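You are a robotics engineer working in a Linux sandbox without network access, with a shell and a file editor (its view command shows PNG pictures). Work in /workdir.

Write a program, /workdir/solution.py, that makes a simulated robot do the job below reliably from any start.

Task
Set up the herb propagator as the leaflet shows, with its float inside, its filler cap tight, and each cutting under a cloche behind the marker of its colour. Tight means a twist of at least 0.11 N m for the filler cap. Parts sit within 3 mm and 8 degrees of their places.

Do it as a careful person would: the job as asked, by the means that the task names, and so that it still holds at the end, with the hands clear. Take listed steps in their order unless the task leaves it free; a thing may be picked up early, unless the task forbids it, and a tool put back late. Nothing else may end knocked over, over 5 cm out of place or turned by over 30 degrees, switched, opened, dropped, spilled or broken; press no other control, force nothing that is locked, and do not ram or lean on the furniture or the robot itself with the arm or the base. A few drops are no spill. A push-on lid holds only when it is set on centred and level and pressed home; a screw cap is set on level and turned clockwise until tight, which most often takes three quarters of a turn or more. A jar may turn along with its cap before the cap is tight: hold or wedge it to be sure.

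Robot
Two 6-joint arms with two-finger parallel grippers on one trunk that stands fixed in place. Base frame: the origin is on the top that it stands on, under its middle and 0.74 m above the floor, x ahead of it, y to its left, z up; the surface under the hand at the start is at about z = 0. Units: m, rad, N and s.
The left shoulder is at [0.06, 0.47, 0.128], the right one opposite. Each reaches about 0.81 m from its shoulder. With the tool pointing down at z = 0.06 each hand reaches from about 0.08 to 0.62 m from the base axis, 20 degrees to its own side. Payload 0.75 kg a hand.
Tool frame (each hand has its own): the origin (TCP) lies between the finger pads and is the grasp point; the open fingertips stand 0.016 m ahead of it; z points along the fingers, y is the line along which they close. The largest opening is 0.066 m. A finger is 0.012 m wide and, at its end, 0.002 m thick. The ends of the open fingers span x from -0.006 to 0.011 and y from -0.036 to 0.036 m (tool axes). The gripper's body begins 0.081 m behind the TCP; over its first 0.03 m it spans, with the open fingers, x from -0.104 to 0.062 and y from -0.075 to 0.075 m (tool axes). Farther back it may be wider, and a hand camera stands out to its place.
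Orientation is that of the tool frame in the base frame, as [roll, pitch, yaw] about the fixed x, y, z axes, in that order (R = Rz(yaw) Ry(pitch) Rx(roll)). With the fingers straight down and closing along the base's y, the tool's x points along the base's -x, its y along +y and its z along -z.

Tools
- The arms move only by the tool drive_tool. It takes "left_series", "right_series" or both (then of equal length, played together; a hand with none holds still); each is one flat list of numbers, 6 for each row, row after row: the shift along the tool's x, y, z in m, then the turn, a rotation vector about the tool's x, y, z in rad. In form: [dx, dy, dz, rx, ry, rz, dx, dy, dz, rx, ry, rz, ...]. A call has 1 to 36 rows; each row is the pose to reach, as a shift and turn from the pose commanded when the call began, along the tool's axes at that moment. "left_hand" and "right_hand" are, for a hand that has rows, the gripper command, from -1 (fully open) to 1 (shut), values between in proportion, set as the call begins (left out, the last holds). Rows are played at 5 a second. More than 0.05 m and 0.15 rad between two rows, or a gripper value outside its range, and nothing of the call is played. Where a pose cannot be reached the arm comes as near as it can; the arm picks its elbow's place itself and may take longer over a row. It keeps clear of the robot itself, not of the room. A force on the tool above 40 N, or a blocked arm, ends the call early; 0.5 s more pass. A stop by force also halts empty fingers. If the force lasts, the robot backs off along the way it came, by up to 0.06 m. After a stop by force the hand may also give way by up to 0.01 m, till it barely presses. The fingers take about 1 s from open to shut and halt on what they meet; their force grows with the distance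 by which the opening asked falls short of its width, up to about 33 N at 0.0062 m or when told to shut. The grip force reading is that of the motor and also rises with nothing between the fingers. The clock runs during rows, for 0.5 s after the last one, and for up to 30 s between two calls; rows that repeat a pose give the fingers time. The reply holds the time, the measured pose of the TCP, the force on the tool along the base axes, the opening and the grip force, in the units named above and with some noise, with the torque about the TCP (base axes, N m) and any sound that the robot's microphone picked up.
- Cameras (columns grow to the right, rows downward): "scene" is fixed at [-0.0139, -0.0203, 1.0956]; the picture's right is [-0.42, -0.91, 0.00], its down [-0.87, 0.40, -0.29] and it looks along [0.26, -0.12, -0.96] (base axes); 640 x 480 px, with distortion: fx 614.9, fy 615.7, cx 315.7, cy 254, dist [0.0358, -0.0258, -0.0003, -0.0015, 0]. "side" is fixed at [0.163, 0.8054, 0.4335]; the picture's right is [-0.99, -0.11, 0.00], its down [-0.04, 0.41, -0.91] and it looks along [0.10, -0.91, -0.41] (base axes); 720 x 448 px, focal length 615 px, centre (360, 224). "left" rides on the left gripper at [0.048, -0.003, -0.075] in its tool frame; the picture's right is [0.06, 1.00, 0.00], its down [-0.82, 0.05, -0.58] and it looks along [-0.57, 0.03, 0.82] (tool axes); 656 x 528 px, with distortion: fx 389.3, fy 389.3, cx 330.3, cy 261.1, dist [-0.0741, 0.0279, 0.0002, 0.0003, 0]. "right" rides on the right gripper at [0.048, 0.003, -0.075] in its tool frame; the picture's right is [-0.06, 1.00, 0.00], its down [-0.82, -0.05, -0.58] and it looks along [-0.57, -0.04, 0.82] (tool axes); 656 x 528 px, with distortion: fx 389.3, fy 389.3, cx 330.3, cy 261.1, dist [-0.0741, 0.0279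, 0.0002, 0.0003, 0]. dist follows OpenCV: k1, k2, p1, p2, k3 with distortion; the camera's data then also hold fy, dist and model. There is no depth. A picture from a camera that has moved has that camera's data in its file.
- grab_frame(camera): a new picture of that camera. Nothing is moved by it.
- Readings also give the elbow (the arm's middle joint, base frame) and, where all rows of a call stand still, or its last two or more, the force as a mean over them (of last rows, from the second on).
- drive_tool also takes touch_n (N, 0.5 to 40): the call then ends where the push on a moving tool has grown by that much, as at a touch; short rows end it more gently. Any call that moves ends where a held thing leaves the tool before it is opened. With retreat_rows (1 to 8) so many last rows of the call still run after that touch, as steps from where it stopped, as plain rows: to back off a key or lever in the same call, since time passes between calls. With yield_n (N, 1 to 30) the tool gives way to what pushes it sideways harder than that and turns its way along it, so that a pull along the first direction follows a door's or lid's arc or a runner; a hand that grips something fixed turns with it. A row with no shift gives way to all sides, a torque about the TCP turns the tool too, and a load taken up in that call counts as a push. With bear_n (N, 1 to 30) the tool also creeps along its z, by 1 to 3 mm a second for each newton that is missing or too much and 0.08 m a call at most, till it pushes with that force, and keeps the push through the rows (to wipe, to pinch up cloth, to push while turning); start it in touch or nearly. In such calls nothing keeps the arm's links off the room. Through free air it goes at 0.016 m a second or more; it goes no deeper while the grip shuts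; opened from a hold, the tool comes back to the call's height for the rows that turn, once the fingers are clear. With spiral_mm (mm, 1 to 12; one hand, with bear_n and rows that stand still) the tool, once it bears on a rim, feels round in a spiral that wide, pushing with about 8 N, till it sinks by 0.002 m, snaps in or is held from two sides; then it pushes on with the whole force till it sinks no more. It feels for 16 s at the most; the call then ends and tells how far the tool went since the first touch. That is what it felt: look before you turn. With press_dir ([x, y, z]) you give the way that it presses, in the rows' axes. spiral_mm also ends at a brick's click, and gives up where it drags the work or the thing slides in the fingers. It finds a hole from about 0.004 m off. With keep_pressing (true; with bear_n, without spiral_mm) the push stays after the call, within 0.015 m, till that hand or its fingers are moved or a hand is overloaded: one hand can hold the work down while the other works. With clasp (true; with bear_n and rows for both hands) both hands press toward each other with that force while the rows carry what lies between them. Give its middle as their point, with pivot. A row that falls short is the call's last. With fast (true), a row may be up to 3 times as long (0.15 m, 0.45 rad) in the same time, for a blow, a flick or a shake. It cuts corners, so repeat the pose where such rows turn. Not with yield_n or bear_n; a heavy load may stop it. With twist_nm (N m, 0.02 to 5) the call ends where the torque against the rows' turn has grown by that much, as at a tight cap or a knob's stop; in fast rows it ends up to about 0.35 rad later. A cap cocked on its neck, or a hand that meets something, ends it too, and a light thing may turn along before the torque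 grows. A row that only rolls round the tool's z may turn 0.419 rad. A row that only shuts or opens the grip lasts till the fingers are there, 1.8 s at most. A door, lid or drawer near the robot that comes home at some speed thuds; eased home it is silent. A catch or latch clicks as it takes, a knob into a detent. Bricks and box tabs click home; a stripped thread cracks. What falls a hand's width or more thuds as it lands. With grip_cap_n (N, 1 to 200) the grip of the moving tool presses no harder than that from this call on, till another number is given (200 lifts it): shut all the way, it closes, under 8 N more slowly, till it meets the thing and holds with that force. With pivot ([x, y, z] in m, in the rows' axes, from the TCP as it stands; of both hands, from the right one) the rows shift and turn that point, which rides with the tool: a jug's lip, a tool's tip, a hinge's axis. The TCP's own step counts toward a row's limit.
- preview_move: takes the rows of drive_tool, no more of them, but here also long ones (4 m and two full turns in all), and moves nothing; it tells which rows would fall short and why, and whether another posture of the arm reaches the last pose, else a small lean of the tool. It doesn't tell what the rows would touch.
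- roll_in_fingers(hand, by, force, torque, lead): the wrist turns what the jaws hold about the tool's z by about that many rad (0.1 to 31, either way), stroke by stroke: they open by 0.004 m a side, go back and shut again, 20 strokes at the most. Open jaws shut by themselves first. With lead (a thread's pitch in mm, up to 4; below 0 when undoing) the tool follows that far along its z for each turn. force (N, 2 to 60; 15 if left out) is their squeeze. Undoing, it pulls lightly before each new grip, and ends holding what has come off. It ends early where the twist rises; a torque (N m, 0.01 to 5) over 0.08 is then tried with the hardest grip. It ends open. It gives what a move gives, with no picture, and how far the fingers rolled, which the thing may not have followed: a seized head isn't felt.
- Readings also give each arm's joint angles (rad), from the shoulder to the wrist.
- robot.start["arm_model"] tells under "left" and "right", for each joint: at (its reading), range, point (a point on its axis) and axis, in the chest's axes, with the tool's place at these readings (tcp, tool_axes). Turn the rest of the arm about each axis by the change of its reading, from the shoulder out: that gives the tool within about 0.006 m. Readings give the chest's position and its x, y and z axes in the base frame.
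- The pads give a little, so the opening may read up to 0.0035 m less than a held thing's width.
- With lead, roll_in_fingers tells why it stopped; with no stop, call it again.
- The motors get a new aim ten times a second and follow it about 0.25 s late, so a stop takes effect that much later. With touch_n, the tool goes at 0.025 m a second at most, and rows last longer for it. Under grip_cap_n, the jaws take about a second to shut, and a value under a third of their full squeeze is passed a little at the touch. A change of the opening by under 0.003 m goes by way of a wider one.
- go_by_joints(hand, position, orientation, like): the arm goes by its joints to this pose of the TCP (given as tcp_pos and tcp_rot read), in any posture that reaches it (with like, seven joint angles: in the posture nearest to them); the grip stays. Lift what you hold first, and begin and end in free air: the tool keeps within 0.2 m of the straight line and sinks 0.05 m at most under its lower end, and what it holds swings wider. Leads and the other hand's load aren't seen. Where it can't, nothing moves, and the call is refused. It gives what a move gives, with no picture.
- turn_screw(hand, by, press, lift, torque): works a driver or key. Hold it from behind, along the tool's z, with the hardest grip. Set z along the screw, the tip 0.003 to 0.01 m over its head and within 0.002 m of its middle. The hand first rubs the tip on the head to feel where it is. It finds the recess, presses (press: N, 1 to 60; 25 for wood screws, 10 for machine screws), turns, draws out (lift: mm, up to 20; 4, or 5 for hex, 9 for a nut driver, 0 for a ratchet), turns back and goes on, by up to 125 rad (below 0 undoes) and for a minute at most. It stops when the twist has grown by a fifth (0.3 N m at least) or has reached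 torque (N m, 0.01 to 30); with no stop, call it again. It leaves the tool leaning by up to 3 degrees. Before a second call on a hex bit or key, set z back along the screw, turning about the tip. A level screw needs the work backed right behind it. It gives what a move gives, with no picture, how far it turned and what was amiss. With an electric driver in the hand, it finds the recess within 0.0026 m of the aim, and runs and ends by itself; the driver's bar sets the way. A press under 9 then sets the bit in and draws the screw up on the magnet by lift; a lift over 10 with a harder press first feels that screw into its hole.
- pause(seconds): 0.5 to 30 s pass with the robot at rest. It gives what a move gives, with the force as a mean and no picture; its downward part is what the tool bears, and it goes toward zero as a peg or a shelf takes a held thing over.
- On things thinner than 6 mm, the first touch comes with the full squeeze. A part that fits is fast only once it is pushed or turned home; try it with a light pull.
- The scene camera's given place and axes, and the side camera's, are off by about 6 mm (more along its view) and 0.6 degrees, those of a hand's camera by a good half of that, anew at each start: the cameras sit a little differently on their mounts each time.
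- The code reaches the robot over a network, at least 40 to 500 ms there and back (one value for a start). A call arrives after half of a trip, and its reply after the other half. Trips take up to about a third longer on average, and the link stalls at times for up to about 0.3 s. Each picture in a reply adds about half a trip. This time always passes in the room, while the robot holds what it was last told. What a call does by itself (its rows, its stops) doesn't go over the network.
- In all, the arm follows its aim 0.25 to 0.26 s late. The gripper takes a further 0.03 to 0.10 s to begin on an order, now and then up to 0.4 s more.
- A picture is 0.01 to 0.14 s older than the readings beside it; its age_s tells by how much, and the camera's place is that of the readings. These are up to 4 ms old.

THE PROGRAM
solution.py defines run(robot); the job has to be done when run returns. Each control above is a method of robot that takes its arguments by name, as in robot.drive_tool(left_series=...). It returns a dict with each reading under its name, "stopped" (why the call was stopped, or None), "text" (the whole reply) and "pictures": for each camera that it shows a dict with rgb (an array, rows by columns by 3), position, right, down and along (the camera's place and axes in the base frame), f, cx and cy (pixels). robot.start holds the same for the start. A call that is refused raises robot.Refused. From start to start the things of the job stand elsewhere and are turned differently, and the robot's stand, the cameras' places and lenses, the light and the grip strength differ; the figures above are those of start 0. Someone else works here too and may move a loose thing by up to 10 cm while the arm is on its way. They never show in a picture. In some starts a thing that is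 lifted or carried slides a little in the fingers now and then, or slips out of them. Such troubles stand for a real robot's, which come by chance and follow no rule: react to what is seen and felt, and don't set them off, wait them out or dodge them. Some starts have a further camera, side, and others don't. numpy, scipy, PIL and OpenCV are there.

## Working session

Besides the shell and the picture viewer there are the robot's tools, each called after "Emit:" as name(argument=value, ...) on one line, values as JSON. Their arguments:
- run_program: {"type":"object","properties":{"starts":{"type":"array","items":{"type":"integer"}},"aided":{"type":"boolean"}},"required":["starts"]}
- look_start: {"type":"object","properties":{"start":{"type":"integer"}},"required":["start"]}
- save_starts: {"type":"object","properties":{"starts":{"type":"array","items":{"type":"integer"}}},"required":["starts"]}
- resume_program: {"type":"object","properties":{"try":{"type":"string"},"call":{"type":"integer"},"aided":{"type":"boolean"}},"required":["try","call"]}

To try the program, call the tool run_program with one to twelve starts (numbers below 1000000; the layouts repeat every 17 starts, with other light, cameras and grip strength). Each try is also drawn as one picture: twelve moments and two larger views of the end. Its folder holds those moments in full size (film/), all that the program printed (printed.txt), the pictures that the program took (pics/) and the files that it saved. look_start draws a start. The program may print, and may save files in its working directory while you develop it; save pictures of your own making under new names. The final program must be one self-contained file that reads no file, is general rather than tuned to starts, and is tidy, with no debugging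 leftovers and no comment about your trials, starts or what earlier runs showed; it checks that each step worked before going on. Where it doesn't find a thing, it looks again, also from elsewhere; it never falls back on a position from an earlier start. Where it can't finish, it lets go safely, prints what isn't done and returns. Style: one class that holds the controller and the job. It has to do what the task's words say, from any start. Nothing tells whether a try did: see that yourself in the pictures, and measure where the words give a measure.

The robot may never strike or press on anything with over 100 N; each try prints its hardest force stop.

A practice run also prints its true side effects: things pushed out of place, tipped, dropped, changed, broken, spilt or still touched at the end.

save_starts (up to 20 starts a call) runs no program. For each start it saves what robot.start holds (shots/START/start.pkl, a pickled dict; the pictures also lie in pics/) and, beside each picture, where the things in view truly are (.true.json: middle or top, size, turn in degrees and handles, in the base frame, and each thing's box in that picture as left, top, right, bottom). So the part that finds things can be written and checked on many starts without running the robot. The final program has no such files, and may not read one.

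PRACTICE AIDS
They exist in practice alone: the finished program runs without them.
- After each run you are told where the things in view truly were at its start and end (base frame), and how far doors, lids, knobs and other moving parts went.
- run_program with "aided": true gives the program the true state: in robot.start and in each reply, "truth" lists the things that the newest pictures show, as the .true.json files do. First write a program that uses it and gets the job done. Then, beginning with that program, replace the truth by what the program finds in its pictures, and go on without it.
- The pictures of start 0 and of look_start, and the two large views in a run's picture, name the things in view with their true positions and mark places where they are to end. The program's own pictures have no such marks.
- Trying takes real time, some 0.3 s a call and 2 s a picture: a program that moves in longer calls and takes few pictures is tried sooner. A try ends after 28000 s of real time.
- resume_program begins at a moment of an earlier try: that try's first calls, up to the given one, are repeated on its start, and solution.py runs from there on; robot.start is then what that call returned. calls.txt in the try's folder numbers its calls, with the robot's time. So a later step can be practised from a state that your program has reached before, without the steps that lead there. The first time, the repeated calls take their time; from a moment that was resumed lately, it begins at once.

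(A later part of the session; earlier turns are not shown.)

```bash
cd /workdir; cat src/a_geometry.py src/b_models.py
```

```text
"""Sets up the herb propagator: float, deck, filler cap, net pots, cuttings, cloches, markers.

Every part has a shape model whose outline is fitted to the pictures. One Kalman filter keeps the
parts' poses together with the errors of the arms and cameras, so each look also calibrates the
robot. Grasps and paths are planned against these models, and each part is measured in its place
before the next one is fetched. Shapes are given in millimetres, all else in metres and radians.
"""
import functools
import itertools
import operator
from types import SimpleNamespace as Record

import cv2
import numpy as np
from scipy.linalg import block_diag
from scipy.spatial import ConvexHull, cKDTree
from scipy.spatial.transform import Rotation

MM = 0.001
DEG = np.pi / 180
X, Y, Z = np.eye(3)
norm = np.linalg.norm
first_of, cost_of = operator.itemgetter(0), operator.attrgetter("cost")


# ---------------------------------------------------------------- poses

def shift(x=0.0, y=0.0, z=0.0):
    pose = np.eye(4)
    pose[:3, 3] = x, y, z
    return pose


def turn(axis, angle):
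    i, j = {"x": (1, 2), "y": (2, 0), "z": (0, 1)}[axis]
    pose = np.eye(4)
    pose[i, i] = pose[j, j] = np.cos(angle)
    pose[j, i] = np.sin(angle)
    pose[i, j] = -pose[j, i]
    return pose


def invert(pose):
    result = np.eye(4)
    result[:3, :3] = pose[:3, :3].T
    result[:3, 3] = -pose[:3, 3] @ pose[:3, :3]
    return result


def carry(pose, points):
    return points @ pose[:3, :3].T + pose[:3, 3]


def from_twist(twist):
    pose = shift(*twist[:3])
    pose[:3, :3] = cv2.Rodrigues(np.array(twist[3:], float))[0]
    return pose


def between(first, second):
    """The shift and rotation vector that lead from one pose to another, in the first one's axes."""
    step = invert(first) @ second
    return np.r_[step[:3, 3], Rotation.from_matrix(step[:3, :3]).as_rotvec()]


def adjoint(pose):
    result = np.kron(np.eye(2), pose[:3, :3])
    result[:3, 3:] = np.cross(pose[:3, 3], pose[:3, :3].T).T
    return result


def unit(vectors):
    return vectors / np.maximum(norm(vectors, axis=-1, keepdims=True), 1e-12)


def angle_between(first, second):
    return np.arccos(np.clip(unit(first) @ unit(second), -1, 1))


def ramp(value, zero, one):
    return np.clip((value - zero) / (one - zero), 0, 1)


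# ---------------------------------------------------------------- arm

UPPER_ARM, FOREARM, HAND_LENGTH, ELBOW_CRANK = 0.30585, 0.3, 0.1997, 0.19595
JOINT_LOW = np.array([-2.9, -1.7, 0.42, -2.9, 0.3, -2.95])
JOINT_HIGH = np.array([2.9, 1.17, 3.0, 2.9, 2.15, 2.95])
JOINT_LEVERS = np.array([0.5, 0.5, 0.35, 0.15, 0.15, 0.1])
JOINT_DRIFT = np.array([0.2, 0.2, 0.2, 0.6, 0.6, 0.6]) * 1e-3
FULL_OPENING = 0.066
FINGERTIP = 16


def shoulder(side):
    return np.array([0.06, 0.47 * side, 0.128])


def arm_frames(side, joints):
    """Poses of the elbow, the wrist and the tool."""
    waist = shift(*shoulder(side)) @ turn("z", -side * joints[0])
    elbow = waist @ turn("y", joints[1] + ELBOW_CRANK) @ shift(z=UPPER_ARM)
    wrist = elbow @ turn("y", joints[2] - ELBOW_CRANK) @ shift(z=FOREARM)
    hand = wrist @ turn("z", -side * joints[3]) @ turn("y", joints[4]) @ turn("z", -side * joints[5])
    return elbow, wrist, hand @ shift(z=HAND_LENGTH)


def forward(side, joints):
    return arm_frames(side, joints)[2]


def inverse(side, tool):
    """Joint angles for a tool pose; out of reach, those of the stretched arm."""
    wrist = tool[:3, 3] - tool[:3, 2] * HAND_LENGTH - shoulder(side)
    heading = np.arctan2(wrist[1], wrist[0])
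    cosine = (wrist @ wrist - UPPER_ARM ** 2 - FOREARM ** 2) / (2 * UPPER_ARM * FOREARM)
    bend = np.arccos(max(-1.0, min(1.0, cosine)))
    lean = (np.arctan2(np.hypot(*wrist[:2]), wrist[2])
            - np.arctan2(FOREARM * np.sin(bend), UPPER_ARM + FOREARM * np.cos(bend)))
    rest = (turn("z", heading) @ turn("y", lean + bend))[:3, :3].T @ tool[:3, :3]
    return np.array([-side * heading, lean - ELBOW_CRANK, bend + ELBOW_CRANK,
                     -side * np.arctan2(rest[1, 2], rest[0, 2]), np.arccos(min(1.0, rest[2, 2])),
                     -side * np.arctan2(rest[2, 1], -rest[2, 0])])


def joint_room(joints):
    """How far the joints are from a limit, or from folding the hand's bracket onto the forearm."""
    folding = JOINT_HIGH[4] - 0.45 * ramp(abs(joints[5]), 1.6, 2.4) - joints[4]
    return min((joints - JOINT_LOW).min(), (JOINT_HIGH - joints).min(), folding)


def joint_loads(joints):
    """By how much each joint sags, and by how much its friction keeps it short of its command."""
    elbow = 3.09 * np.sin(joints[1] + joints[2])
    upper = 5.83 * np.sin(joints[1] + ELBOW_CRANK) + elbow
    return (np.array([0, 2.9 * upper, 2.6 * elbow, 0, 0, 0]) * 1e-3,
            np.array([3.2, 4 + 1.5 * abs(upper), 8.5, 3.5, 4.5, 3.5]) * 1e-3)


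# ---------------------------------------------------------------- solids

def ring(centre, radius, count):
    """Points on a level circle and their tangents."""
    angles = (np.arange(count) + 0.5) * 2 * np.pi / count
    spokes = np.c_[np.cos(angles), np.sin(angles), np.zeros(count)]
    return centre + radius * spokes, np.cross(Z, spokes)


def stroke(start, end, pitch):
    """Points on a straight edge and their tangents."""
    count = int(norm(end - start) / pitch + 0.2)
    parts = (np.arange(count)[:, None] + 0.5) / max(count, 1)
    return start + (end - start) * parts, np.tile(unit(end - start), (count, 1))


def joined(curves):
    return tuple(np.vstack(column) for column in zip(*curves))


def wedge(corners, paint, pitch=3, bores=()):
    """A convex solid with eight corners, ordered like those of a box, and upright bores (x, y, r)."""
    corners, pitch = np.array(corners, float) * MM, pitch * MM
    bores = np.reshape(bores, (-1, 3)) * MM
    edges = [stroke(corners[i], corners[i | bit], pitch) for i in range(8) for bit in (1, 2, 4) if not i & bit]
    edges += [ring(np.array([x, y, corners[:, 2].max()]), r, int(8 + r / MM)) for x, y, r in bores]
    counts = [int(norm(corners[bit] - corners[0]) / max(pitch, 4 * MM)) + 2 for bit in (4, 2, 1)]
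    grid = np.array(list(itertools.product(*[np.linspace(0, 1, count) for count in counts])))
    grid = grid[(grid % 1 == 0).any(1)]
    skin = np.abs(grid[:, None] - list(itertools.product((1, 0), repeat=3))).prod(2) @ corners
    planes = np.unique(ConvexHull(corners).equations.round(9), axis=0)
    return Record(paint=paint, edges=joined(edges), skin=skin, hull=corners,
                  planes=planes, bores=bores, profile=None)


def block(xs, ys, zs, paint, pitch=3, bores=()):
    return wedge(list(itertools.product(xs, ys, zs)), paint, pitch, bores)


def lathe(profile, paint, pitch=3, at=(0, 0)):
    """A surface of revolution about an upright axis, from (radius, height) pairs."""
    profile, pitch, axis = np.array(profile, float) * MM, pitch * MM, np.r_[at, 0] * MM
    edges = joined([ring(axis + z * Z, r, int(2 * np.pi * r / pitch) + 3) for r, z in profile if r > 0])
    dense = np.vstack([np.linspace(a, b, int(norm(b - a) / (1.5 * pitch)) + 2)
                       for a, b in zip(profile, profile[1:])])
    skin = np.vstack([ring(axis + z * Z, r, int(5 * r / pitch) + 1)[0] for r, z in np.unique(dense, axis=0)])
    return Record(paint=paint, edges=edges, skin=skin, hull=edges[0], profile=profile, axis=axis, pitch=pitch)


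def contour(solid, eye):
    """Points and tangents of all the lines at which a solid may show an edge to the eye."""
    if solid.profile is None:
        return solid.edges
    curves = [solid.edges]
    eye = eye - solid.axis
    bearing, away = np.arctan2(eye[1], eye[0]), max(np.hypot(*eye[:2]), 1e-6)
    for (r0, z0), (r1, z1) in zip(solid.profile, solid.profile[1:]):
        cosine = (r0 + (r1 - r0) * (eye[2] - z0) / (z1 - z0)) / away if z0 != z1 else 1
        if abs(cosine) < 1:
            for angle in (bearing + np.arccos(cosine), bearing - np.arccos(cosine)):
                spoke = np.array([np.cos(angle), np.sin(angle), 0])
                ends = solid.axis + r0 * spoke + z0 * Z, solid.axis + r1 * spoke + z1 * Z
                curves.append(stroke(*ends, solid.pitch))
    return joined(curves)


def depth_to(solid, eye, rays):
    """How far each ray from the eye runs before it meets the solid."""
    with np.errstate(all="ignore"):
        if solid.profile is None:
            slope = rays @ solid.planes[:, :3].T
            cut = -(solid.planes[:, :3] @ eye + solid.planes[:, 3]) / slope
            enter, leave = np.where(slope < 0, cut, 0).max(1), np.where(slope >= 0, cut, 9).min(1)
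            met = (enter > 0) & (enter < leave)
            for x, y, r in solid.bores:
                met &= np.maximum(*[norm(eye[:2] + rays[:, :2] * t[:, None] - (x, y), axis=1)
                                    for t in (enter, leave)]) > r
            return np.where(met, enter, np.inf)
        eye = eye - solid.axis
        depth = np.full(len(rays), np.inf)
        square, mixed, away = (rays[:, :2] ** 2).sum(1), rays[:, :2] @ eye[:2], eye[:2] @ eye[:2]
        for (r0, z0), (r1, z1) in zip(solid.profile, solid.profile[1:]):
            if z0 == z1:
                t = (z0 - eye[2]) / rays[:, 2]
                r = np.sqrt(away + 2 * mixed * t + square * t * t)
                depth = np.where((t > 0) & (t < depth) & ((r - r0) * (r - r1) <= 0), t, depth)
                continue
            flare = (r1 - r0) / (z1 - z0)
            r = r0 + flare * (eye[2] - z0)
            a, b = square - (flare * rays[:, 2]) ** 2, mixed - r * flare * rays[:, 2]
            root = np.sqrt(b * b - a * (away - r * r))
            for t in ((-b - root) / a, (-b + root) / a):
                z = eye[2] + t * rays[:, 2]
                depth = np.where((t > 0) & (t < depth) & ((z - z0) * (z - z1) <= 0), t, depth)
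        return depth


def shape_of(solids):
    skin = np.vstack([solid.skin for solid in solids])
    middle = (skin.min(0) + skin.max(0)) / 2
    return Record(solids=solids, skin=skin, middle=middle, radius=norm(skin - middle, axis=1).max())


def cast(bodies, spots):
    """Depth and paint that a camera sees at the spots (x/z, y/z); bodies are (shape, pose) pairs."""
    rays = np.c_[spots, np.ones(len(spots))]
    directions = unit(rays)
    depth, paint = np.full(len(rays), np.inf), np.full(len(rays), "", "U6")
    for shape, pose in bodies:
        middle = carry(pose, shape.middle)
        near = np.flatnonzero(middle @ middle - (directions @ middle) ** 2 < shape.radius ** 2 * 1.02)
        if not len(near):
            continue
        eye, local = invert(pose)[:3, 3], rays[near] @ pose[:3, :3]
        for solid in shape.solids:
            found = depth_to(solid, eye, local)
            first = found < depth[near]
            depth[near[first]], paint[near[first]] = found[first], solid.paint
    return depth, paint


# ---------------------------------------------------------------- the kit, the hand and the room

STATIONS = {"red": -75, "blue": 0, "yellow": 75}
POT_ROW, MARKER_ROW, NECK, WELL = 19, -40, (-37.5, -34), (37.5, -30)
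DECK_TOP, CAP_LOOSE = 0.068, 12


def grip(at, width, bite, top, floor, closing=None, cost=0.0, steepest=130):
    """A place to pinch a part.

    The fingertips reach `bite` beyond the point `at`. A leaning hand holds higher, up to `top`, to
    keep its tips above `floor`. `closing` is the bearing of the line along which the fingers
    close, or None where the part is round.
    """
    return Record(at=at, width=width * MM, bite=bite, top=top, floor=floor, closing=closing, cost=cost,
                  steepest=steepest)


def resting(tilt, height=4, wobble=0.03, rarity=0.0, axis="y", yaws=range(0, 360, 15), steady=False):
    """A way that a part may lie: tipped by so many degrees, its lowest point at a height over the table."""
    return Record(pose=turn(axis, tilt * DEG), height=height * MM, wobble=wobble, rarity=rarity, yaws=yaws,
                  steady=steady)


def part(kind, solids, paints, rests, grips=(), colour=None, round_=True, entry=0, flaw=0.25, crisp=0.45):
    """A part, with its origin under its middle.

    `paints` weighs the colours by which it is found, the first being the main one. `entry` is how
    far above its place it first meets the parts that are there already. `flaw` is how far its edges
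    may seem off, and `crisp` the share of them that a good fit finds at the least.
    """
    shape = shape_of(solids)
    for rest in rests:
        centred = rest.pose @ shift(*-shape.middle)
        rest.pose = shift(z=rest.height - carry(centred, shape.skin)[:, 2].min()) @ centred
        if round_ and abs(centred[2, 2]) > 0.999:
            rest.yaws = [0]
    box = block(*np.c_[shape.skin.min(0), shape.skin.max(0)] / MM, "", 50)
    return Record(kind=kind, name=f"{colour} {kind}" if colour else kind, colour=colour, shape=shape, box=box,
                  paints=paints, rests=rests, grips=grips, round=round_, entry=entry * MM, flaw=flaw * MM, crisp=crisp)


def make_trough():
    """The glazed walls mirror the table, so only the rim's own contour and the well count as edges."""
    def walls(inset, zs, paint, pitch):
        x0, x1, y0, y1 = 113 + inset, 118 - inset, 54 + inset, 59 - inset
        spans = [((-x0, x0), (y0, y1)), ((-x0, x0), (-y1, -y0)), ((x0, x1), (-y0, y0)), ((-x1, -x0), (-y0, y0))]
        return [block(xs, ys, zs, paint, pitch) for xs, ys in spans]

    solids = [*walls(0.3, (59, 61), "rim", 5), *walls(0.35, (2, 59), "soft", 8),
              block((-115, 115), (-56, 56), (3, 5), "green", 99),
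              lathe([(18.2, 27.3), (16.5, 27.3)], "soft", 9, WELL),
              lathe([(16.5, 27.3), (15.2, 27.3)], "rim", 2, WELL)]
    return part("trough", solids, {"green": 1}, [resting(0, 2, 0.001)], round_=False, flaw=0.5, crisp=0.55)


def make_deck():
    bores = [(x, POT_ROW, 21) for x in STATIONS.values()] + [(*WELL, 5.9)]
    solids = [block((-118, 118), (-59, 59), (-0.01, 0), "white", 6, bores),
              lathe([(11, 0), (11, 20), (7.9, 20)], "white", 3, NECK),
              lathe([(7.9, 20), (0, 20)], "plain", 9, NECK)]
    solids += [block((x - 9.6, x + 9.6), (MARKER_ROW - 5.6, MARKER_ROW + 5.6), (0, 15.8), colour)
               for colour, x in STATIONS.items()]
    grips = [grip((0, MARKER_ROW, 10), 11.2, 7, 13, 2, 90),
             grip((0, MARKER_ROW, 10), 19.2, 7, 13, 2, 0, cost=0.6),
             grip((*NECK, 12), 22, 9, 16, 2, 42, cost=0.9)]
    return part("deck", solids, {"white": 0.6, "red": 0.2, "yellow": 0.2}, [resting(0, 24, 0.08)], grips,
                round_=False, entry=24, flaw=0.15, crisp=0.7)


def make_float():
    solids = [lathe([(4, 18.5), (4, 79.6), (0, 79.6)], "orange", 2),
              lathe([(0, 18.5), (14, 18.5)], "bright"), lathe([(0, 0), (14, 0), (14, 18.4)], "")]
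    return part("float", solids, {"orange": 1}, [resting(0, 6, steady=True), resting(95, 4, 0.1, 0.15)],
                [grip((0, 0, 72), 8, 8, 75, 60)], entry=23)


def make_cap():
    solids = [lathe([(0, 0.5), (15.2, 0.5), (15.2, 13.5), (0, 13.5)], "black", 2.5)]
    return part("cap", solids, {"black": 1}, [resting(0, 6, steady=True), resting(90, rarity=0.15)],
                [grip((0, 0, 9), 30, 6, 12, 2.5)], entry=8)


def make_pot():
    solids = [lathe([(0, 0.3), (16, 0.3), (20.5, 36.3), (24.5, 36.3), (24.5, 47.6), (0, 47.6)], "black")]
    grips = [grip((0, 0, 43.5), 49, 6, 45.5, 37), grip((0, 0, 42), 49, 9, 45.5, 35, cost=0.1)]
    return part("pot", solids, {"black": 1}, [resting(0, steady=True), resting(77, 4, 0.04, steady=True), resting(180, rarity=0.1)], grips, entry=36)


def make_cutting(colour):
    solids = [lathe([(0, 14.4), (19.4, 14.4), (19.4, 35.6), (0, 35.6)], colour),
              lathe([(0, 0), (1.8, 0), (1.8, 14.4)], "leaf"),
              lathe([(4, 35.6), (5, 46), (14, 55), (13, 66), (0, 74)], "leaf")]
    grips = [grip((0, 0, 31.5), 39, 5, 33.5, 25.5)]
    return part("cutting", solids, {colour: 0.75, "leaf": 0.25},
                [resting(0, 10, 0.05), resting(100, 2, 0.12, steady=True), resting(38, 4, 0.1, 0.15)], grips, colour, entry=25)


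def make_cloche():
    solids = [lathe([(28.9, 0), (28.9, 59), (26.7, 66.5), (16, 73), (0, 73)], "glass", 4),
              lathe([(7.9, 73), (7.9, 86), (0, 86)], "white")]
    return part("cloche", solids, {"glass": 0.85, "white": 0.15}, [resting(0, 6, 0.02, steady=True), resting(90, 4, 0.06, 0.1)],
                [grip((0, 0, 81), 16, 6, 84, 74.5, steepest=60)], entry=62)


def make_marker(colour):
    solids = [block((-19, 19), (-1.6, 1.6), (28.5, 51.8), colour, 2),
              block((-6.1, 6.1), (-1.6, 1.6), (0, 28.5), colour, 3)]
    grips = [grip((0, 0, 44), 4, 9, 46, 28, 90), grip((0, 0, 43), 38, 8, 46, 28, 0, cost=0.3),
             grip((0, 0, 41), 38, 0.5, 41, 28, 0, cost=1.5)]
    return part("marker", solids, {colour: 1}, [resting(0, 8), resting(90, 4, 0.08, 0.1, "x")], grips, colour,
                round_=False, entry=16)


def make_leaflet():
    sheet = [(x + back, y, z) for back in (0, 3) for y in (-210, 210) for x, z in ((0, 2), (148, 258))]
    return part("leaflet", [wedge(sheet, "paper", 12)], {"paper": 1.2}, [resting(0, 2, 0.01, yaws=(-15, 0, 15))],
                round_=False, flaw=4, crisp=0.6)


def make_kit():
    kit = [make_leaflet(), make_trough(), make_deck(), make_float()]
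    kit += [make(colour) for make in (make_cutting, make_marker) for colour in STATIONS]
    return kit + [make() for make in (make_pot, make_cloche) for _ in STATIONS] + [make_cap()]


def finger_solids(half_opening, sign, paint="black"):
    tip = [(-16, 3.9, -25), (-1.7, 0, 15.3), (-20, 20, -25), (-1.7, 2.7, 15.3),
           (19, 3.9, -25), (8, 0, 15.3), (16.3, 20, -25), (8, 2.7, 15.3)]
    root = [(-28, 4, -75), (-24, 3.9, -25), (-28, 28, -75), (-24, 24, -25),
            (30, 4, -75), (26, 3.9, -25), (30, 28, -75), (26, 26, -25)]
    return [wedge([(x, sign * (y + half_opening / MM), z) for x, y, z in corners], colour, pitch)
            for corners, colour, pitch in ((tip, paint, 2), (root, "blind", 12))]


FINGER = finger_solids(0, 1)
HAND_BODY = [block((-36, 32), (-78, 78), (-98, -73), "blind", 15),
             block((30, 64), (-14, 14), (-93, -71), "blind", 15),
             block((-108, -30), (-27, 27), (-138, -98), "blind", 15),
             block((-38, 34), (-40, 40), (-230, -98), "blind", 15)]
HAND = shape_of(HAND_BODY)
HAND_CORNERS = np.vstack([solid.hull for solid in HAND_BODY])
LINK = shape_of([block((-35, 35), (-40, 40), (-300, 20), "blind", 20)])
ROBOT_FEET = [shape_of([lathe([(110, 0), (110, 22), (65, 22), (65, 165), (0, 165)], "blind", 12, (60, y)),
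                        block((-125, 0), (y - 55, y + 55), (0, 70), "blind", 20)]) for y in (470, -470)]
MAST = shape_of([lathe([(52, 0), (52, 30), (35, 80), (0, 80)], "blind", 10),
                 wedge([(x + back, y, z) for x in (-25, 25) for y in (-25, 25)
                        for back, z in ((0, 60), (-150, 500))], "blind", 15)])
SILL = shape_of([block((660, 700), (-800, 800), (60, 130), "paper", 25),
                 block((720, 730), (-800, 800), (0, 500), "paper", 100)])
FIXTURES = ROBOT_FEET + [MAST, SILL]
TRAY = shape_of([lathe([(15, 8), (15, 24), (0, 24)], "", 4, (x, 90)) for x in (-80, 0, 80)]
                + [block((x - 10, x + 10), (-6, 6), (8, 24), "blind", 4) for x in (-75, 0, 75)])
TRAY_BOARD = block((-135, 135), (-50, 230), (0, 8), "", 25)
```

```bash
cd /workdir; cat src/c_vision.py src/d_reach.py
```

```text
# ---------------------------------------------------------------- pictures

def likeness(rgb, paint):
    """How much each pixel looks like a paint rather than like the wooden table."""
    r, g, b = np.moveaxis(rgb, -1, 0)
    top = np.maximum(np.maximum(r, g), b) + 8
    if paint == "white":
        low = np.minimum(np.minimum(r, g), b)
        return low / 255 * ramp(low / top, 0.35, 0.8)
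    if paint in ("glass", "paper"):
        return ramp((r - b) / top, 0.55, 0.05) * ramp(top, 35, 80) * ramp((g - r) / top, 0.22, 0.1)
    if paint == "black":
        return ramp(np.log(top), 5.4, 3.9) * ramp((r - b) / top, 0.55, 0.12) * ramp((g - r) / top, 0.25, 0.08)
    if paint == "red":
        return ramp((r - g) / top, 0.28, 0.55) * ramp((g - b) / top, 0.28, 0.14)
    if paint == "blue":
        return ramp((b - r) / top, 0.1, 0.4) * ramp((b - g) / top, 0.0, 0.12)
    if paint == "yellow":
        return ramp((2 * g - b - r) / top, 0.1, 0.35) * ramp((g - r) / top, 0.08, 0.01)
    if paint == "orange":
        return ramp((r - b) / top, 0.45, 0.75) * ramp((g - b) / top, 0.1, 0.2) * ramp((r - g) / top, 0.1, 0.4)
    if paint == "green":
        return ramp((g - r) / top, -0.06, 0.14) * ramp((b - g) / top, 0.12, 0.02)
    if paint == "leaf":
        return ramp((g - r) / top, -0.06, 0.06) * ramp((g - b) / top, 0.05, 0.2)
    if paint == "bright":
        return np.log(top) / 1.5
    if paint == "rim":
        return likeness(rgb, "green") + np.log(top) / 1.5
    return np.zeros_like(r)


def view_of(picture):
    axes = Rotation.from_matrix(np.c_[picture["right"], picture["down"], picture["along"]])
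    return Record(rgb=cv2.GaussianBlur(np.asarray(picture["rgb"], np.float32), (0, 0), 0.7), maps={},
                  size=np.array(np.shape(picture["rgb"])[1::-1]), f=picture["f"],
                  focal=np.array([picture["f"], picture.get("fy", picture["f"])]),
                  centre=np.array([picture["cx"], picture["cy"]]) - 0.5,
                  lens=picture.get("dist", np.zeros(5)),
                  pose=from_twist(np.r_[picture["position"], axes.as_rotvec()]))


def paint_map(view, paint):
    if paint not in view.maps:
        view.maps[paint] = likeness(view.rgb, paint).astype(np.float32)
    return view.maps[paint]


def spots_of(points):
    return points[..., :2] / np.maximum(points[..., 2:], 1e-3)


def pixels(view, spots):
    x, y = spots[..., 0], spots[..., 1]
    k1, k2, p1, p2, k3 = view.lens
    square = np.minimum(x * x + y * y, 2.0)
    gain = 1 + square * (k1 + square * (k2 + square * k3))
    skew = np.clip(2 * (p1 * y + p2 * x), -0.1, 0.1)
    bent = np.stack([x * (gain + skew) + p2 * square, y * (gain + skew) + p1 * square], -1)
    return bent * view.focal + view.centre


def sample(image, at):
    return cv2.remap(image, at.astype(np.float32), None, cv2.INTER_LINEAR, borderMode=cv2.BORDER_REPLICATE)


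def in_frame(view, at, margin=3):
    return ((at > margin) & (at < view.size - 1 - margin)).all(-1)


def uncovered(view, bodies, paints):
    """A picture that is 0 where the bodies' solids of these paints show, and 1 elsewhere."""
    mask = np.ones(view.size[::-1], np.uint8)
    for shape, pose in bodies:
        for solid in (solid for solid in shape.solids if solid.paint in paints):
            points = carry(pose, solid.skin)
            points = points[points[:, 2] > 0.01]
            if len(points) > 3:
                cv2.fillConvexPoly(mask, cv2.convexHull(pixels(view, spots_of(points)).astype(np.int32)), 0)
    mask[[0, -1]] = mask[:, [0, -1]] = 0
    return cv2.erode(mask, np.ones((5, 5), np.uint8)).astype(np.float32)


def visible_edges(view, shape, pose, others):
    """The points of a shape's contour at which the picture should change from one paint to another."""
    points, tangents = joined([contour(solid, invert(pose)[:3, 3]) for solid in shape.solids])
    seen, tangents = carry(pose, points), tangents @ pose[:3, :3].T
    spots = spots_of(seen)
    along = tangents[:, :2] - spots * tangents[:, 2:]
    normals = unit(along[:, ::-1] * [1, -1])

    def sides(bodies, chosen):
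        nudge = normals[chosen] * 0.2 / view.f
        found = cast(bodies, np.r_[spots[chosen] - nudge, spots[chosen] + nudge])
        return [column.reshape(2, -1) for column in found]

    def shows(chosen, depth, paint):
        return ((paint[0] != paint[1]) & ~np.isin(paint, ("blind", "leaf", "soft")).any(0)
                & (depth.min(0) > seen[chosen, 2] - 4 * MM))

    chosen = np.flatnonzero((seen[:, 2] > 0.02) & (norm(along, axis=1) > 0.25))
    depth, paint = sides([(shape, pose)], chosen)
    keep = shows(chosen, depth, paint)
    whole = max(keep.sum(), 1)
    keep &= in_frame(view, pixels(view, spots[chosen]))
    chosen, depth, paint = chosen[keep], depth[:, keep], paint[:, keep]
    other_depth, other_paint = sides(others, chosen)
    other_paint[(other_paint == "blind") & (other_depth > seen[chosen, 2] + 0.02)] = ""
    depth, paint = np.minimum(depth, other_depth), np.where(other_depth < depth, other_paint, paint)
    keep = shows(chosen, depth, paint)
    chosen = chosen[keep]
    return Record(points=points[chosen], spots=spots[chosen], normals=normals[chosen], paints=paint[:, keep],
                  exposed=len(chosen) / whole)


def sidedness(view, edges, at):
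    """For each edge, how much more the pixels in its row of `at` look like its first side than its second."""
    signs = {paint: (edges.paints[0] == paint) * 1.0 - (edges.paints[1] == paint) for paint in np.unique(edges.paints)}
    return sum(sign[:, None] * sample(paint_map(view, paint), at) for paint, sign in signs.items())


def slide_edges(view, edges, pose, reach):
    """Shifts a pose by up to `reach` pixels so as to set most edges on a fitting change of colour."""
    seen = carry(pose, edges.points)
    steps = np.linspace(-reach, reach, min(2 * int(reach) + 1, 35))
    shifts = np.array(list(itertools.product(steps, steps)))
    votes = 0
    for across in np.array([1.2, 1.5 + reach / 12]) / view.f:
        first, second = [sidedness(view, edges, pixels(view, spots_of(seen) + edges.normals * side)[:, None] + shifts)
                         for side in (-across, across)]
        votes = votes + np.clip(first - second, -0.1, 0.3).mean(0)
    votes *= 1 - 0.15 * (shifts ** 2).sum(1) / reach ** 2
    return votes.max(), shift(*shifts[votes.argmax()] * seen[:, 2].mean() / view.f) @ pose


def find_edges(view, edges, reach):
    """How many pixels along its normal each edge shows in the picture, and whether it does."""
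    steps = np.arange(-reach - 3.0, reach + 4)
    at = pixels(view, edges.spots[:, None] + edges.normals[:, None] * steps[:, None] / view.f)
    fitting = sidedness(view, edges, at)
    contrast = (fitting[:, :-6] + fitting[:, 1:-5] - fitting[:, 5:-1] - fitting[:, 6:]) / 2
    colours = sample(view.rgb, at)
    slope = norm(colours[:, 3:-1] - colours[:, 1:-3], axis=2)
    before, here, after, steps = slope[:, :-2], slope[:, 1:-1], slope[:, 2:], steps[3:-3]
    score = np.minimum(contrast, 0.6) * np.sqrt(np.minimum(here, 60))
    score *= (here >= before) & (here > after) & (here > 4) & (contrast > 0.06)
    score *= np.exp(-0.5 * (steps / (0.7 * reach + 0.5)) ** 2)
    best = np.arange(len(score)), score.argmax(1)
    bend = np.minimum(before[best] - 2 * here[best] + after[best], -1e-6)
    return steps[best[1]] + 0.5 * (before[best] - after[best]) / bend, score[best] > 0


def snap_outline(view, shape, pose, expected, prior, others, reach):
    """Moves a shape from a pose before the camera until its edges lie on the picture's nearby ones."""
    for span in [span for span in (16, 10, 6, 4) if span <= reach] + [3, 3]:
        edges = visible_edges(view, shape, pose, others)
        if len(edges.points) < 12:
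            return None
        offset, found = find_edges(view, edges, span)
        target = (edges.spots * edges.normals).sum(1) + offset / view.f
        for scale in np.array([2, 2, 1, 1]) * max(span / 5, 0.7):
            seen = carry(pose, edges.points)
            level = (spots_of(seen) * edges.normals).sum(1)
            miss = (target - level) * view.f
            pull = (np.c_[edges.normals, -level] / seen[:, 2:] * view.f) @ pose[:3, :3]
            slopes = np.c_[pull, np.cross(edges.points, pull)]
            weight = found / (1 + (miss / scale) ** 2) ** 2 / (2 * scale) ** 2
            information = slopes.T @ (slopes * weight[:, None])
            push = slopes.T @ (weight * miss) - prior @ between(expected, pose)
            pose = pose @ from_twist(np.linalg.solve(information + prior, push))
    change = between(expected, pose)
    matched = found & (np.abs(miss) < max(1.2, 0.5 * MM * view.f / seen[:, 2].mean()))
    return Record(pose=pose, information=information, evidence=(information + prior) @ change, edges=edges,
                  surprise=change @ prior @ change, matched=matched, share=matched.mean())


def fit_outline(view, shape, expected, spread, others, guess=None):
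    """Fits a shape that is expected at a pose with a covariance; None if too little of it is in sight."""
    reaches = [4]
    if guess is None:
        middle = carry(expected, shape.middle)
        lever, scale = adjoint(invert(shift(*middle)) @ expected), view.f / max(middle[2], 0.06)
        variances = np.diag(lever @ spread @ lever.T)
        slack, swing = scale * np.sqrt([9 * variances[:2].max(), 4 * variances[3:].max() * shape.radius ** 2])
        guess, edges = expected, visible_edges(view, shape, expected, others)
        if len(edges.points) < 12:
            return None
        if slack > 3:
            spin = 2 * np.sqrt(spread[5, 5])
            count = min(int(spin * shape.radius * scale / 3), 7)
            poses = [expected @ shift(*shape.middle) @ turn("z", spin * i / max(count, 1)) @ shift(*-shape.middle)
                     for i in range(-count, count + 1)]
            guess = max((slide_edges(view, edges, pose, min(slack, 70)) for pose in poses), key=first_of)[1]
        if swing > 2:
            reaches.append(4 + swing)
    fits = [snap_outline(view, shape, guess, expected, np.linalg.inv(spread), others, reach) for reach in reaches]
    return max(filter(None, fits), key=lambda fit: fit.share - 0.005 * fit.surprise, default=None)


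def fit_noise(view, fit, flaw):
    """The covariance that blur, glare and flaws of the model leave in a fitted pose."""
    middle = fit.edges.points.mean(0)
    sight = middle - invert(fit.pose)[:3, 3]
    size = 2 * norm(fit.edges.points - middle, axis=1).mean()
    flaw = (0.3 * norm(sight) / view.f + flaw) / fit.share ** 2
    noise = np.diag(np.repeat([flaw, flaw / size + 0.001], 3) ** 2)
    noise[:3, :3] += np.outer(sight, sight) * (flaw / size) ** 2
    lever = adjoint(shift(*middle))
    return lever @ noise @ lever.T


def match_silhouettes(view, thing, poses, free, slack):
    """Slides the thing's silhouette over the picture by up to `slack`, for poses that share a line of sight.

    Returns, for each pose, how well the silhouette fits at best and the spot where its middle then is.
    """
    middle = carry(poses[0], thing.shape.middle)
    half = 30 if thing.kind in ("deck", "marker", "float") else 16
    pitch = 1.15 * thing.shape.radius * norm(middle) / middle[2] ** 2 / half
    play = int(slack / middle[2] / pitch) + 1
    steps = np.arange(-half - play, half + play + 1) * pitch
    grid = np.stack(np.meshgrid(steps, steps), -1) + spots_of(middle)
    at = pixels(view, grid)
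    clear = np.float32(sample(free, at) > 0.5)

    def slide(image, stencil):
        return cv2.matchTemplate(image * clear, stencil, cv2.TM_CCORR)

    patches = {paint: cv2.GaussianBlur(sample(paint_map(view, paint), at), (0, 0), 0.8) for paint in thing.paints}
    results = []
    for pose in poses:
        drawn = cast([(thing.shape, pose)], grid[play:-play, play:-play].reshape(-1, 2))[1].reshape(2 * half + 1, -1)
        window = cv2.dilate(np.float32(drawn != ""), np.ones((13, 13)))
        area, score = slide(clear, window) + 1e-3, 0
        for paint, weight in thing.paints.items():
            stencil = cv2.GaussianBlur(np.float32((drawn == paint) | (drawn == "soft")), (0, 0), 0.8)
            shown, mean = np.maximum(slide(clear, stencil), 0), slide(patches[paint], window) / area
            spread = np.maximum(slide(clear, stencil ** 2) - shown ** 2 / area, 0.5)
            scatter = np.maximum(slide(patches[paint] ** 2, window) - area * mean ** 2, 0.1)
            common = slide(patches[paint], stencil) - shown * mean
            score = score + (weight * common / np.sqrt(spread * scatter) * ramp(common / spread, 0, 0.25)
                             * ramp(shown / (stencil.sum() + 1e-3), 0.1, 0.8) ** 0.5)
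        row, column = np.unravel_index(score.argmax(), score.shape)
        results.append((score[row, column], grid[row + half, column + half]))
    return results


def likely_spots(view, camera, thing, free):
    """The spots of the picture at which the thing's main paint gathers over the table."""
    pitch, height = 4 * MM, carry(thing.rests[0].pose, thing.shape.middle)[2]
    xs, ys = np.meshgrid(np.arange(-0.06, 0.72, pitch), np.arange(-0.72, 0.72, pitch), indexing="ij")
    seen = carry(invert(camera), np.stack([xs, ys, np.full(xs.shape, height)], -1))
    spots = spots_of(seen)
    at = pixels(view, spots)
    clear = sample(free, at) * (seen[..., 2] > 0.05).astype(np.float32)
    paint = sample(paint_map(view, next(iter(thing.paints))), at) * clear
    size = (0.15 if thing.kind in ("marker", "float") else 0.3) * thing.shape.radius / pitch
    window = (2 * int(4 * size) + 1,) * 2
    ground = cv2.blur(paint, window) / np.maximum(cv2.blur(clear, window), 1e-3)
    heat = cv2.GaussianBlur(paint - ground * clear, (0, 0), size)
    found, least = [], max(0.05, 0.3 * heat.max())
    while len(found) < 6 and heat.max() > least:
        peak = np.unravel_index(heat.argmax(), heat.shape)
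        found.append(spots[peak])
        heat[np.hypot(xs - xs[peak], ys - ys[peak]) < thing.shape.radius] = 0
    return found


def on_level(camera, spot, height):
    """Where the line of sight through a spot reaches a height."""
    ray = camera[:3, :3] @ np.r_[spot, 1]
    return camera[:3, 3] + ray * (height - camera[2, 3]) / min(ray[2], -0.05)


def looseness(thing, pose, shifts, turns):
    """The covariance of a thing's pose that may shift along the room's axes and turn about its middle."""
    lever = adjoint(invert(pose) @ shift(*carry(pose, thing.shape.middle)))
    if thing.round:
        lever[5] = 0
    spreads = np.r_[np.broadcast_to(shifts, 3), np.broadcast_to(turns, 3)]
    return lever @ np.diag(spreads ** 2) @ lever.T + 1e-10 * np.eye(6)


def recognise(view, camera, thing, others, spots=None):
    """Searches the picture for a thing in any of the ways that it may lie; gives the best find or None."""
    hiding = {"blind", "paper", *thing.paints} | ({"green", "white"} if thing.kind in ("pot", "cap", "cloche") else set())
    free = uncovered(view, others, hiding)
    guesses = []
    for spot, rest in itertools.product(spots or likely_spots(view, camera, thing, free), thing.rests):
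        height = carry(rest.pose, thing.shape.middle)[2]
        poses = [turn("z", yaw * DEG) @ rest.pose for yaw in rest.yaws]
        place = invert(camera) @ shift(*on_level(camera, spot, height)[:2])
        matches = match_silhouettes(view, thing, [place @ pose for pose in poses], free, 0.6 * thing.shape.radius)
        guesses += [Record(score=score - rest.rarity, pose=shift(*on_level(camera, best, height)[:2]) @ pose, rest=rest)
                    for (score, best), pose in sorted(zip(matches, poses), key=lambda match: -match[0][0])[:3]]
    finds = []
    for guess in sorted(guesses, key=lambda guess: -guess.score)[:5]:
        if guess.score > 0.45:
            doubt = looseness(thing, guess.pose, [0.05 * thing.shape.radius] * 2 + [6 * MM],
                              np.hypot([guess.rest.wobble] * 2 + [0.1], 0.02))
            fit = fit_outline(view, thing.shape, invert(camera) @ guess.pose, doubt, others)
            if fit and fit.share > min(thing.crisp, view.crisp) and fit.edges.exposed > 0.3:
                guess.score += 0.5 * fit.share - 0.005 * fit.surprise
                guess.fitted = fit.pose
                finds.append(guess)
    return max(finds, key=lambda find: find.score, default=None)


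# ---------------------------------------------------------------- reach and clearance

FINGER_PLAY = 0.010
LOOK_BACK = 0.060
HOVER = 0.018
WELL_VOTES = 40
SQUEEZE = {"deck": 40}
SEARCH_SPOTS = [(0.3, -0.3), (0.15, -0.15), (0.48, -0.25), (0.45, -0.48), (0.24, -0.5), (0.36, -0.05),
                (0.18, 0.1), (0.25, 0.32), (0.42, 0.25), (0.4, 0.48)]
SIGHT_LINE = np.array([-np.sin(17 * DEG), 0, np.cos(17 * DEG)])


@functools.cache
def fingers(tenths_of_mm):
    return shape_of([solid for sign in (1, -1) for solid in finger_solids(tenths_of_mm * MM / 20, sign)])


def distance_to(solids, points):
    """The least distance from convex solids to the points, as far as it is under 5 cm."""
    least = 0.05
    for solid in solids:
        near = points[((points > solid.hull.min(0) - least) & (points < solid.hull.max(0) + least)).all(1)]
        least = (near @ solid.planes[:, :3].T + solid.planes[:, 3]).max(1).min(initial=least)
    return least


def hold_pose(grip_, bearing, lean):
    """The tool's pose in the frame of a part that it pinches along a bearing."""
    x, y, height = grip_.at
    height = np.clip(grip_.floor + grip_.bite * np.cos(lean) + 6 * abs(np.sin(lean)), height, grip_.top)
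    return (shift(x * MM, y * MM, height * MM) @ turn("z", bearing - np.pi / 2) @ turn("y", np.pi + lean)
            @ shift(-MM, 0, (grip_.bite - FINGERTIP) * MM))


def holds_of(thing, pose):
    """The ways to pinch a thing at a pose from above, the fingers closing nearly level."""
    level = np.arctan2(pose[2, 1], pose[2, 0]) + np.pi / 2
    for number, grip_ in enumerate(thing.grips):
        for spin, lean in itertools.product(range(0, 360, 15 if thing.round else 180), range(-grip_.steepest, grip_.steepest + 1, 10)):
            bearing = spin * DEG + (level if thing.round else grip_.closing * DEG)
            closing = np.array([np.cos(bearing), np.sin(bearing), 0])
            backward = Z * np.cos(lean * DEG) + np.array([closing[1], -closing[0], 0]) * np.sin(lean * DEG)
            if abs(pose[2, :3] @ closing) < 0.2 and pose[2, :3] @ backward > 0.49:
                yield Record(key=(number, lean, 0 if thing.round else spin), grip=grip_, bearing=bearing,
                             pose=hold_pose(grip_, bearing, lean * DEG))
```

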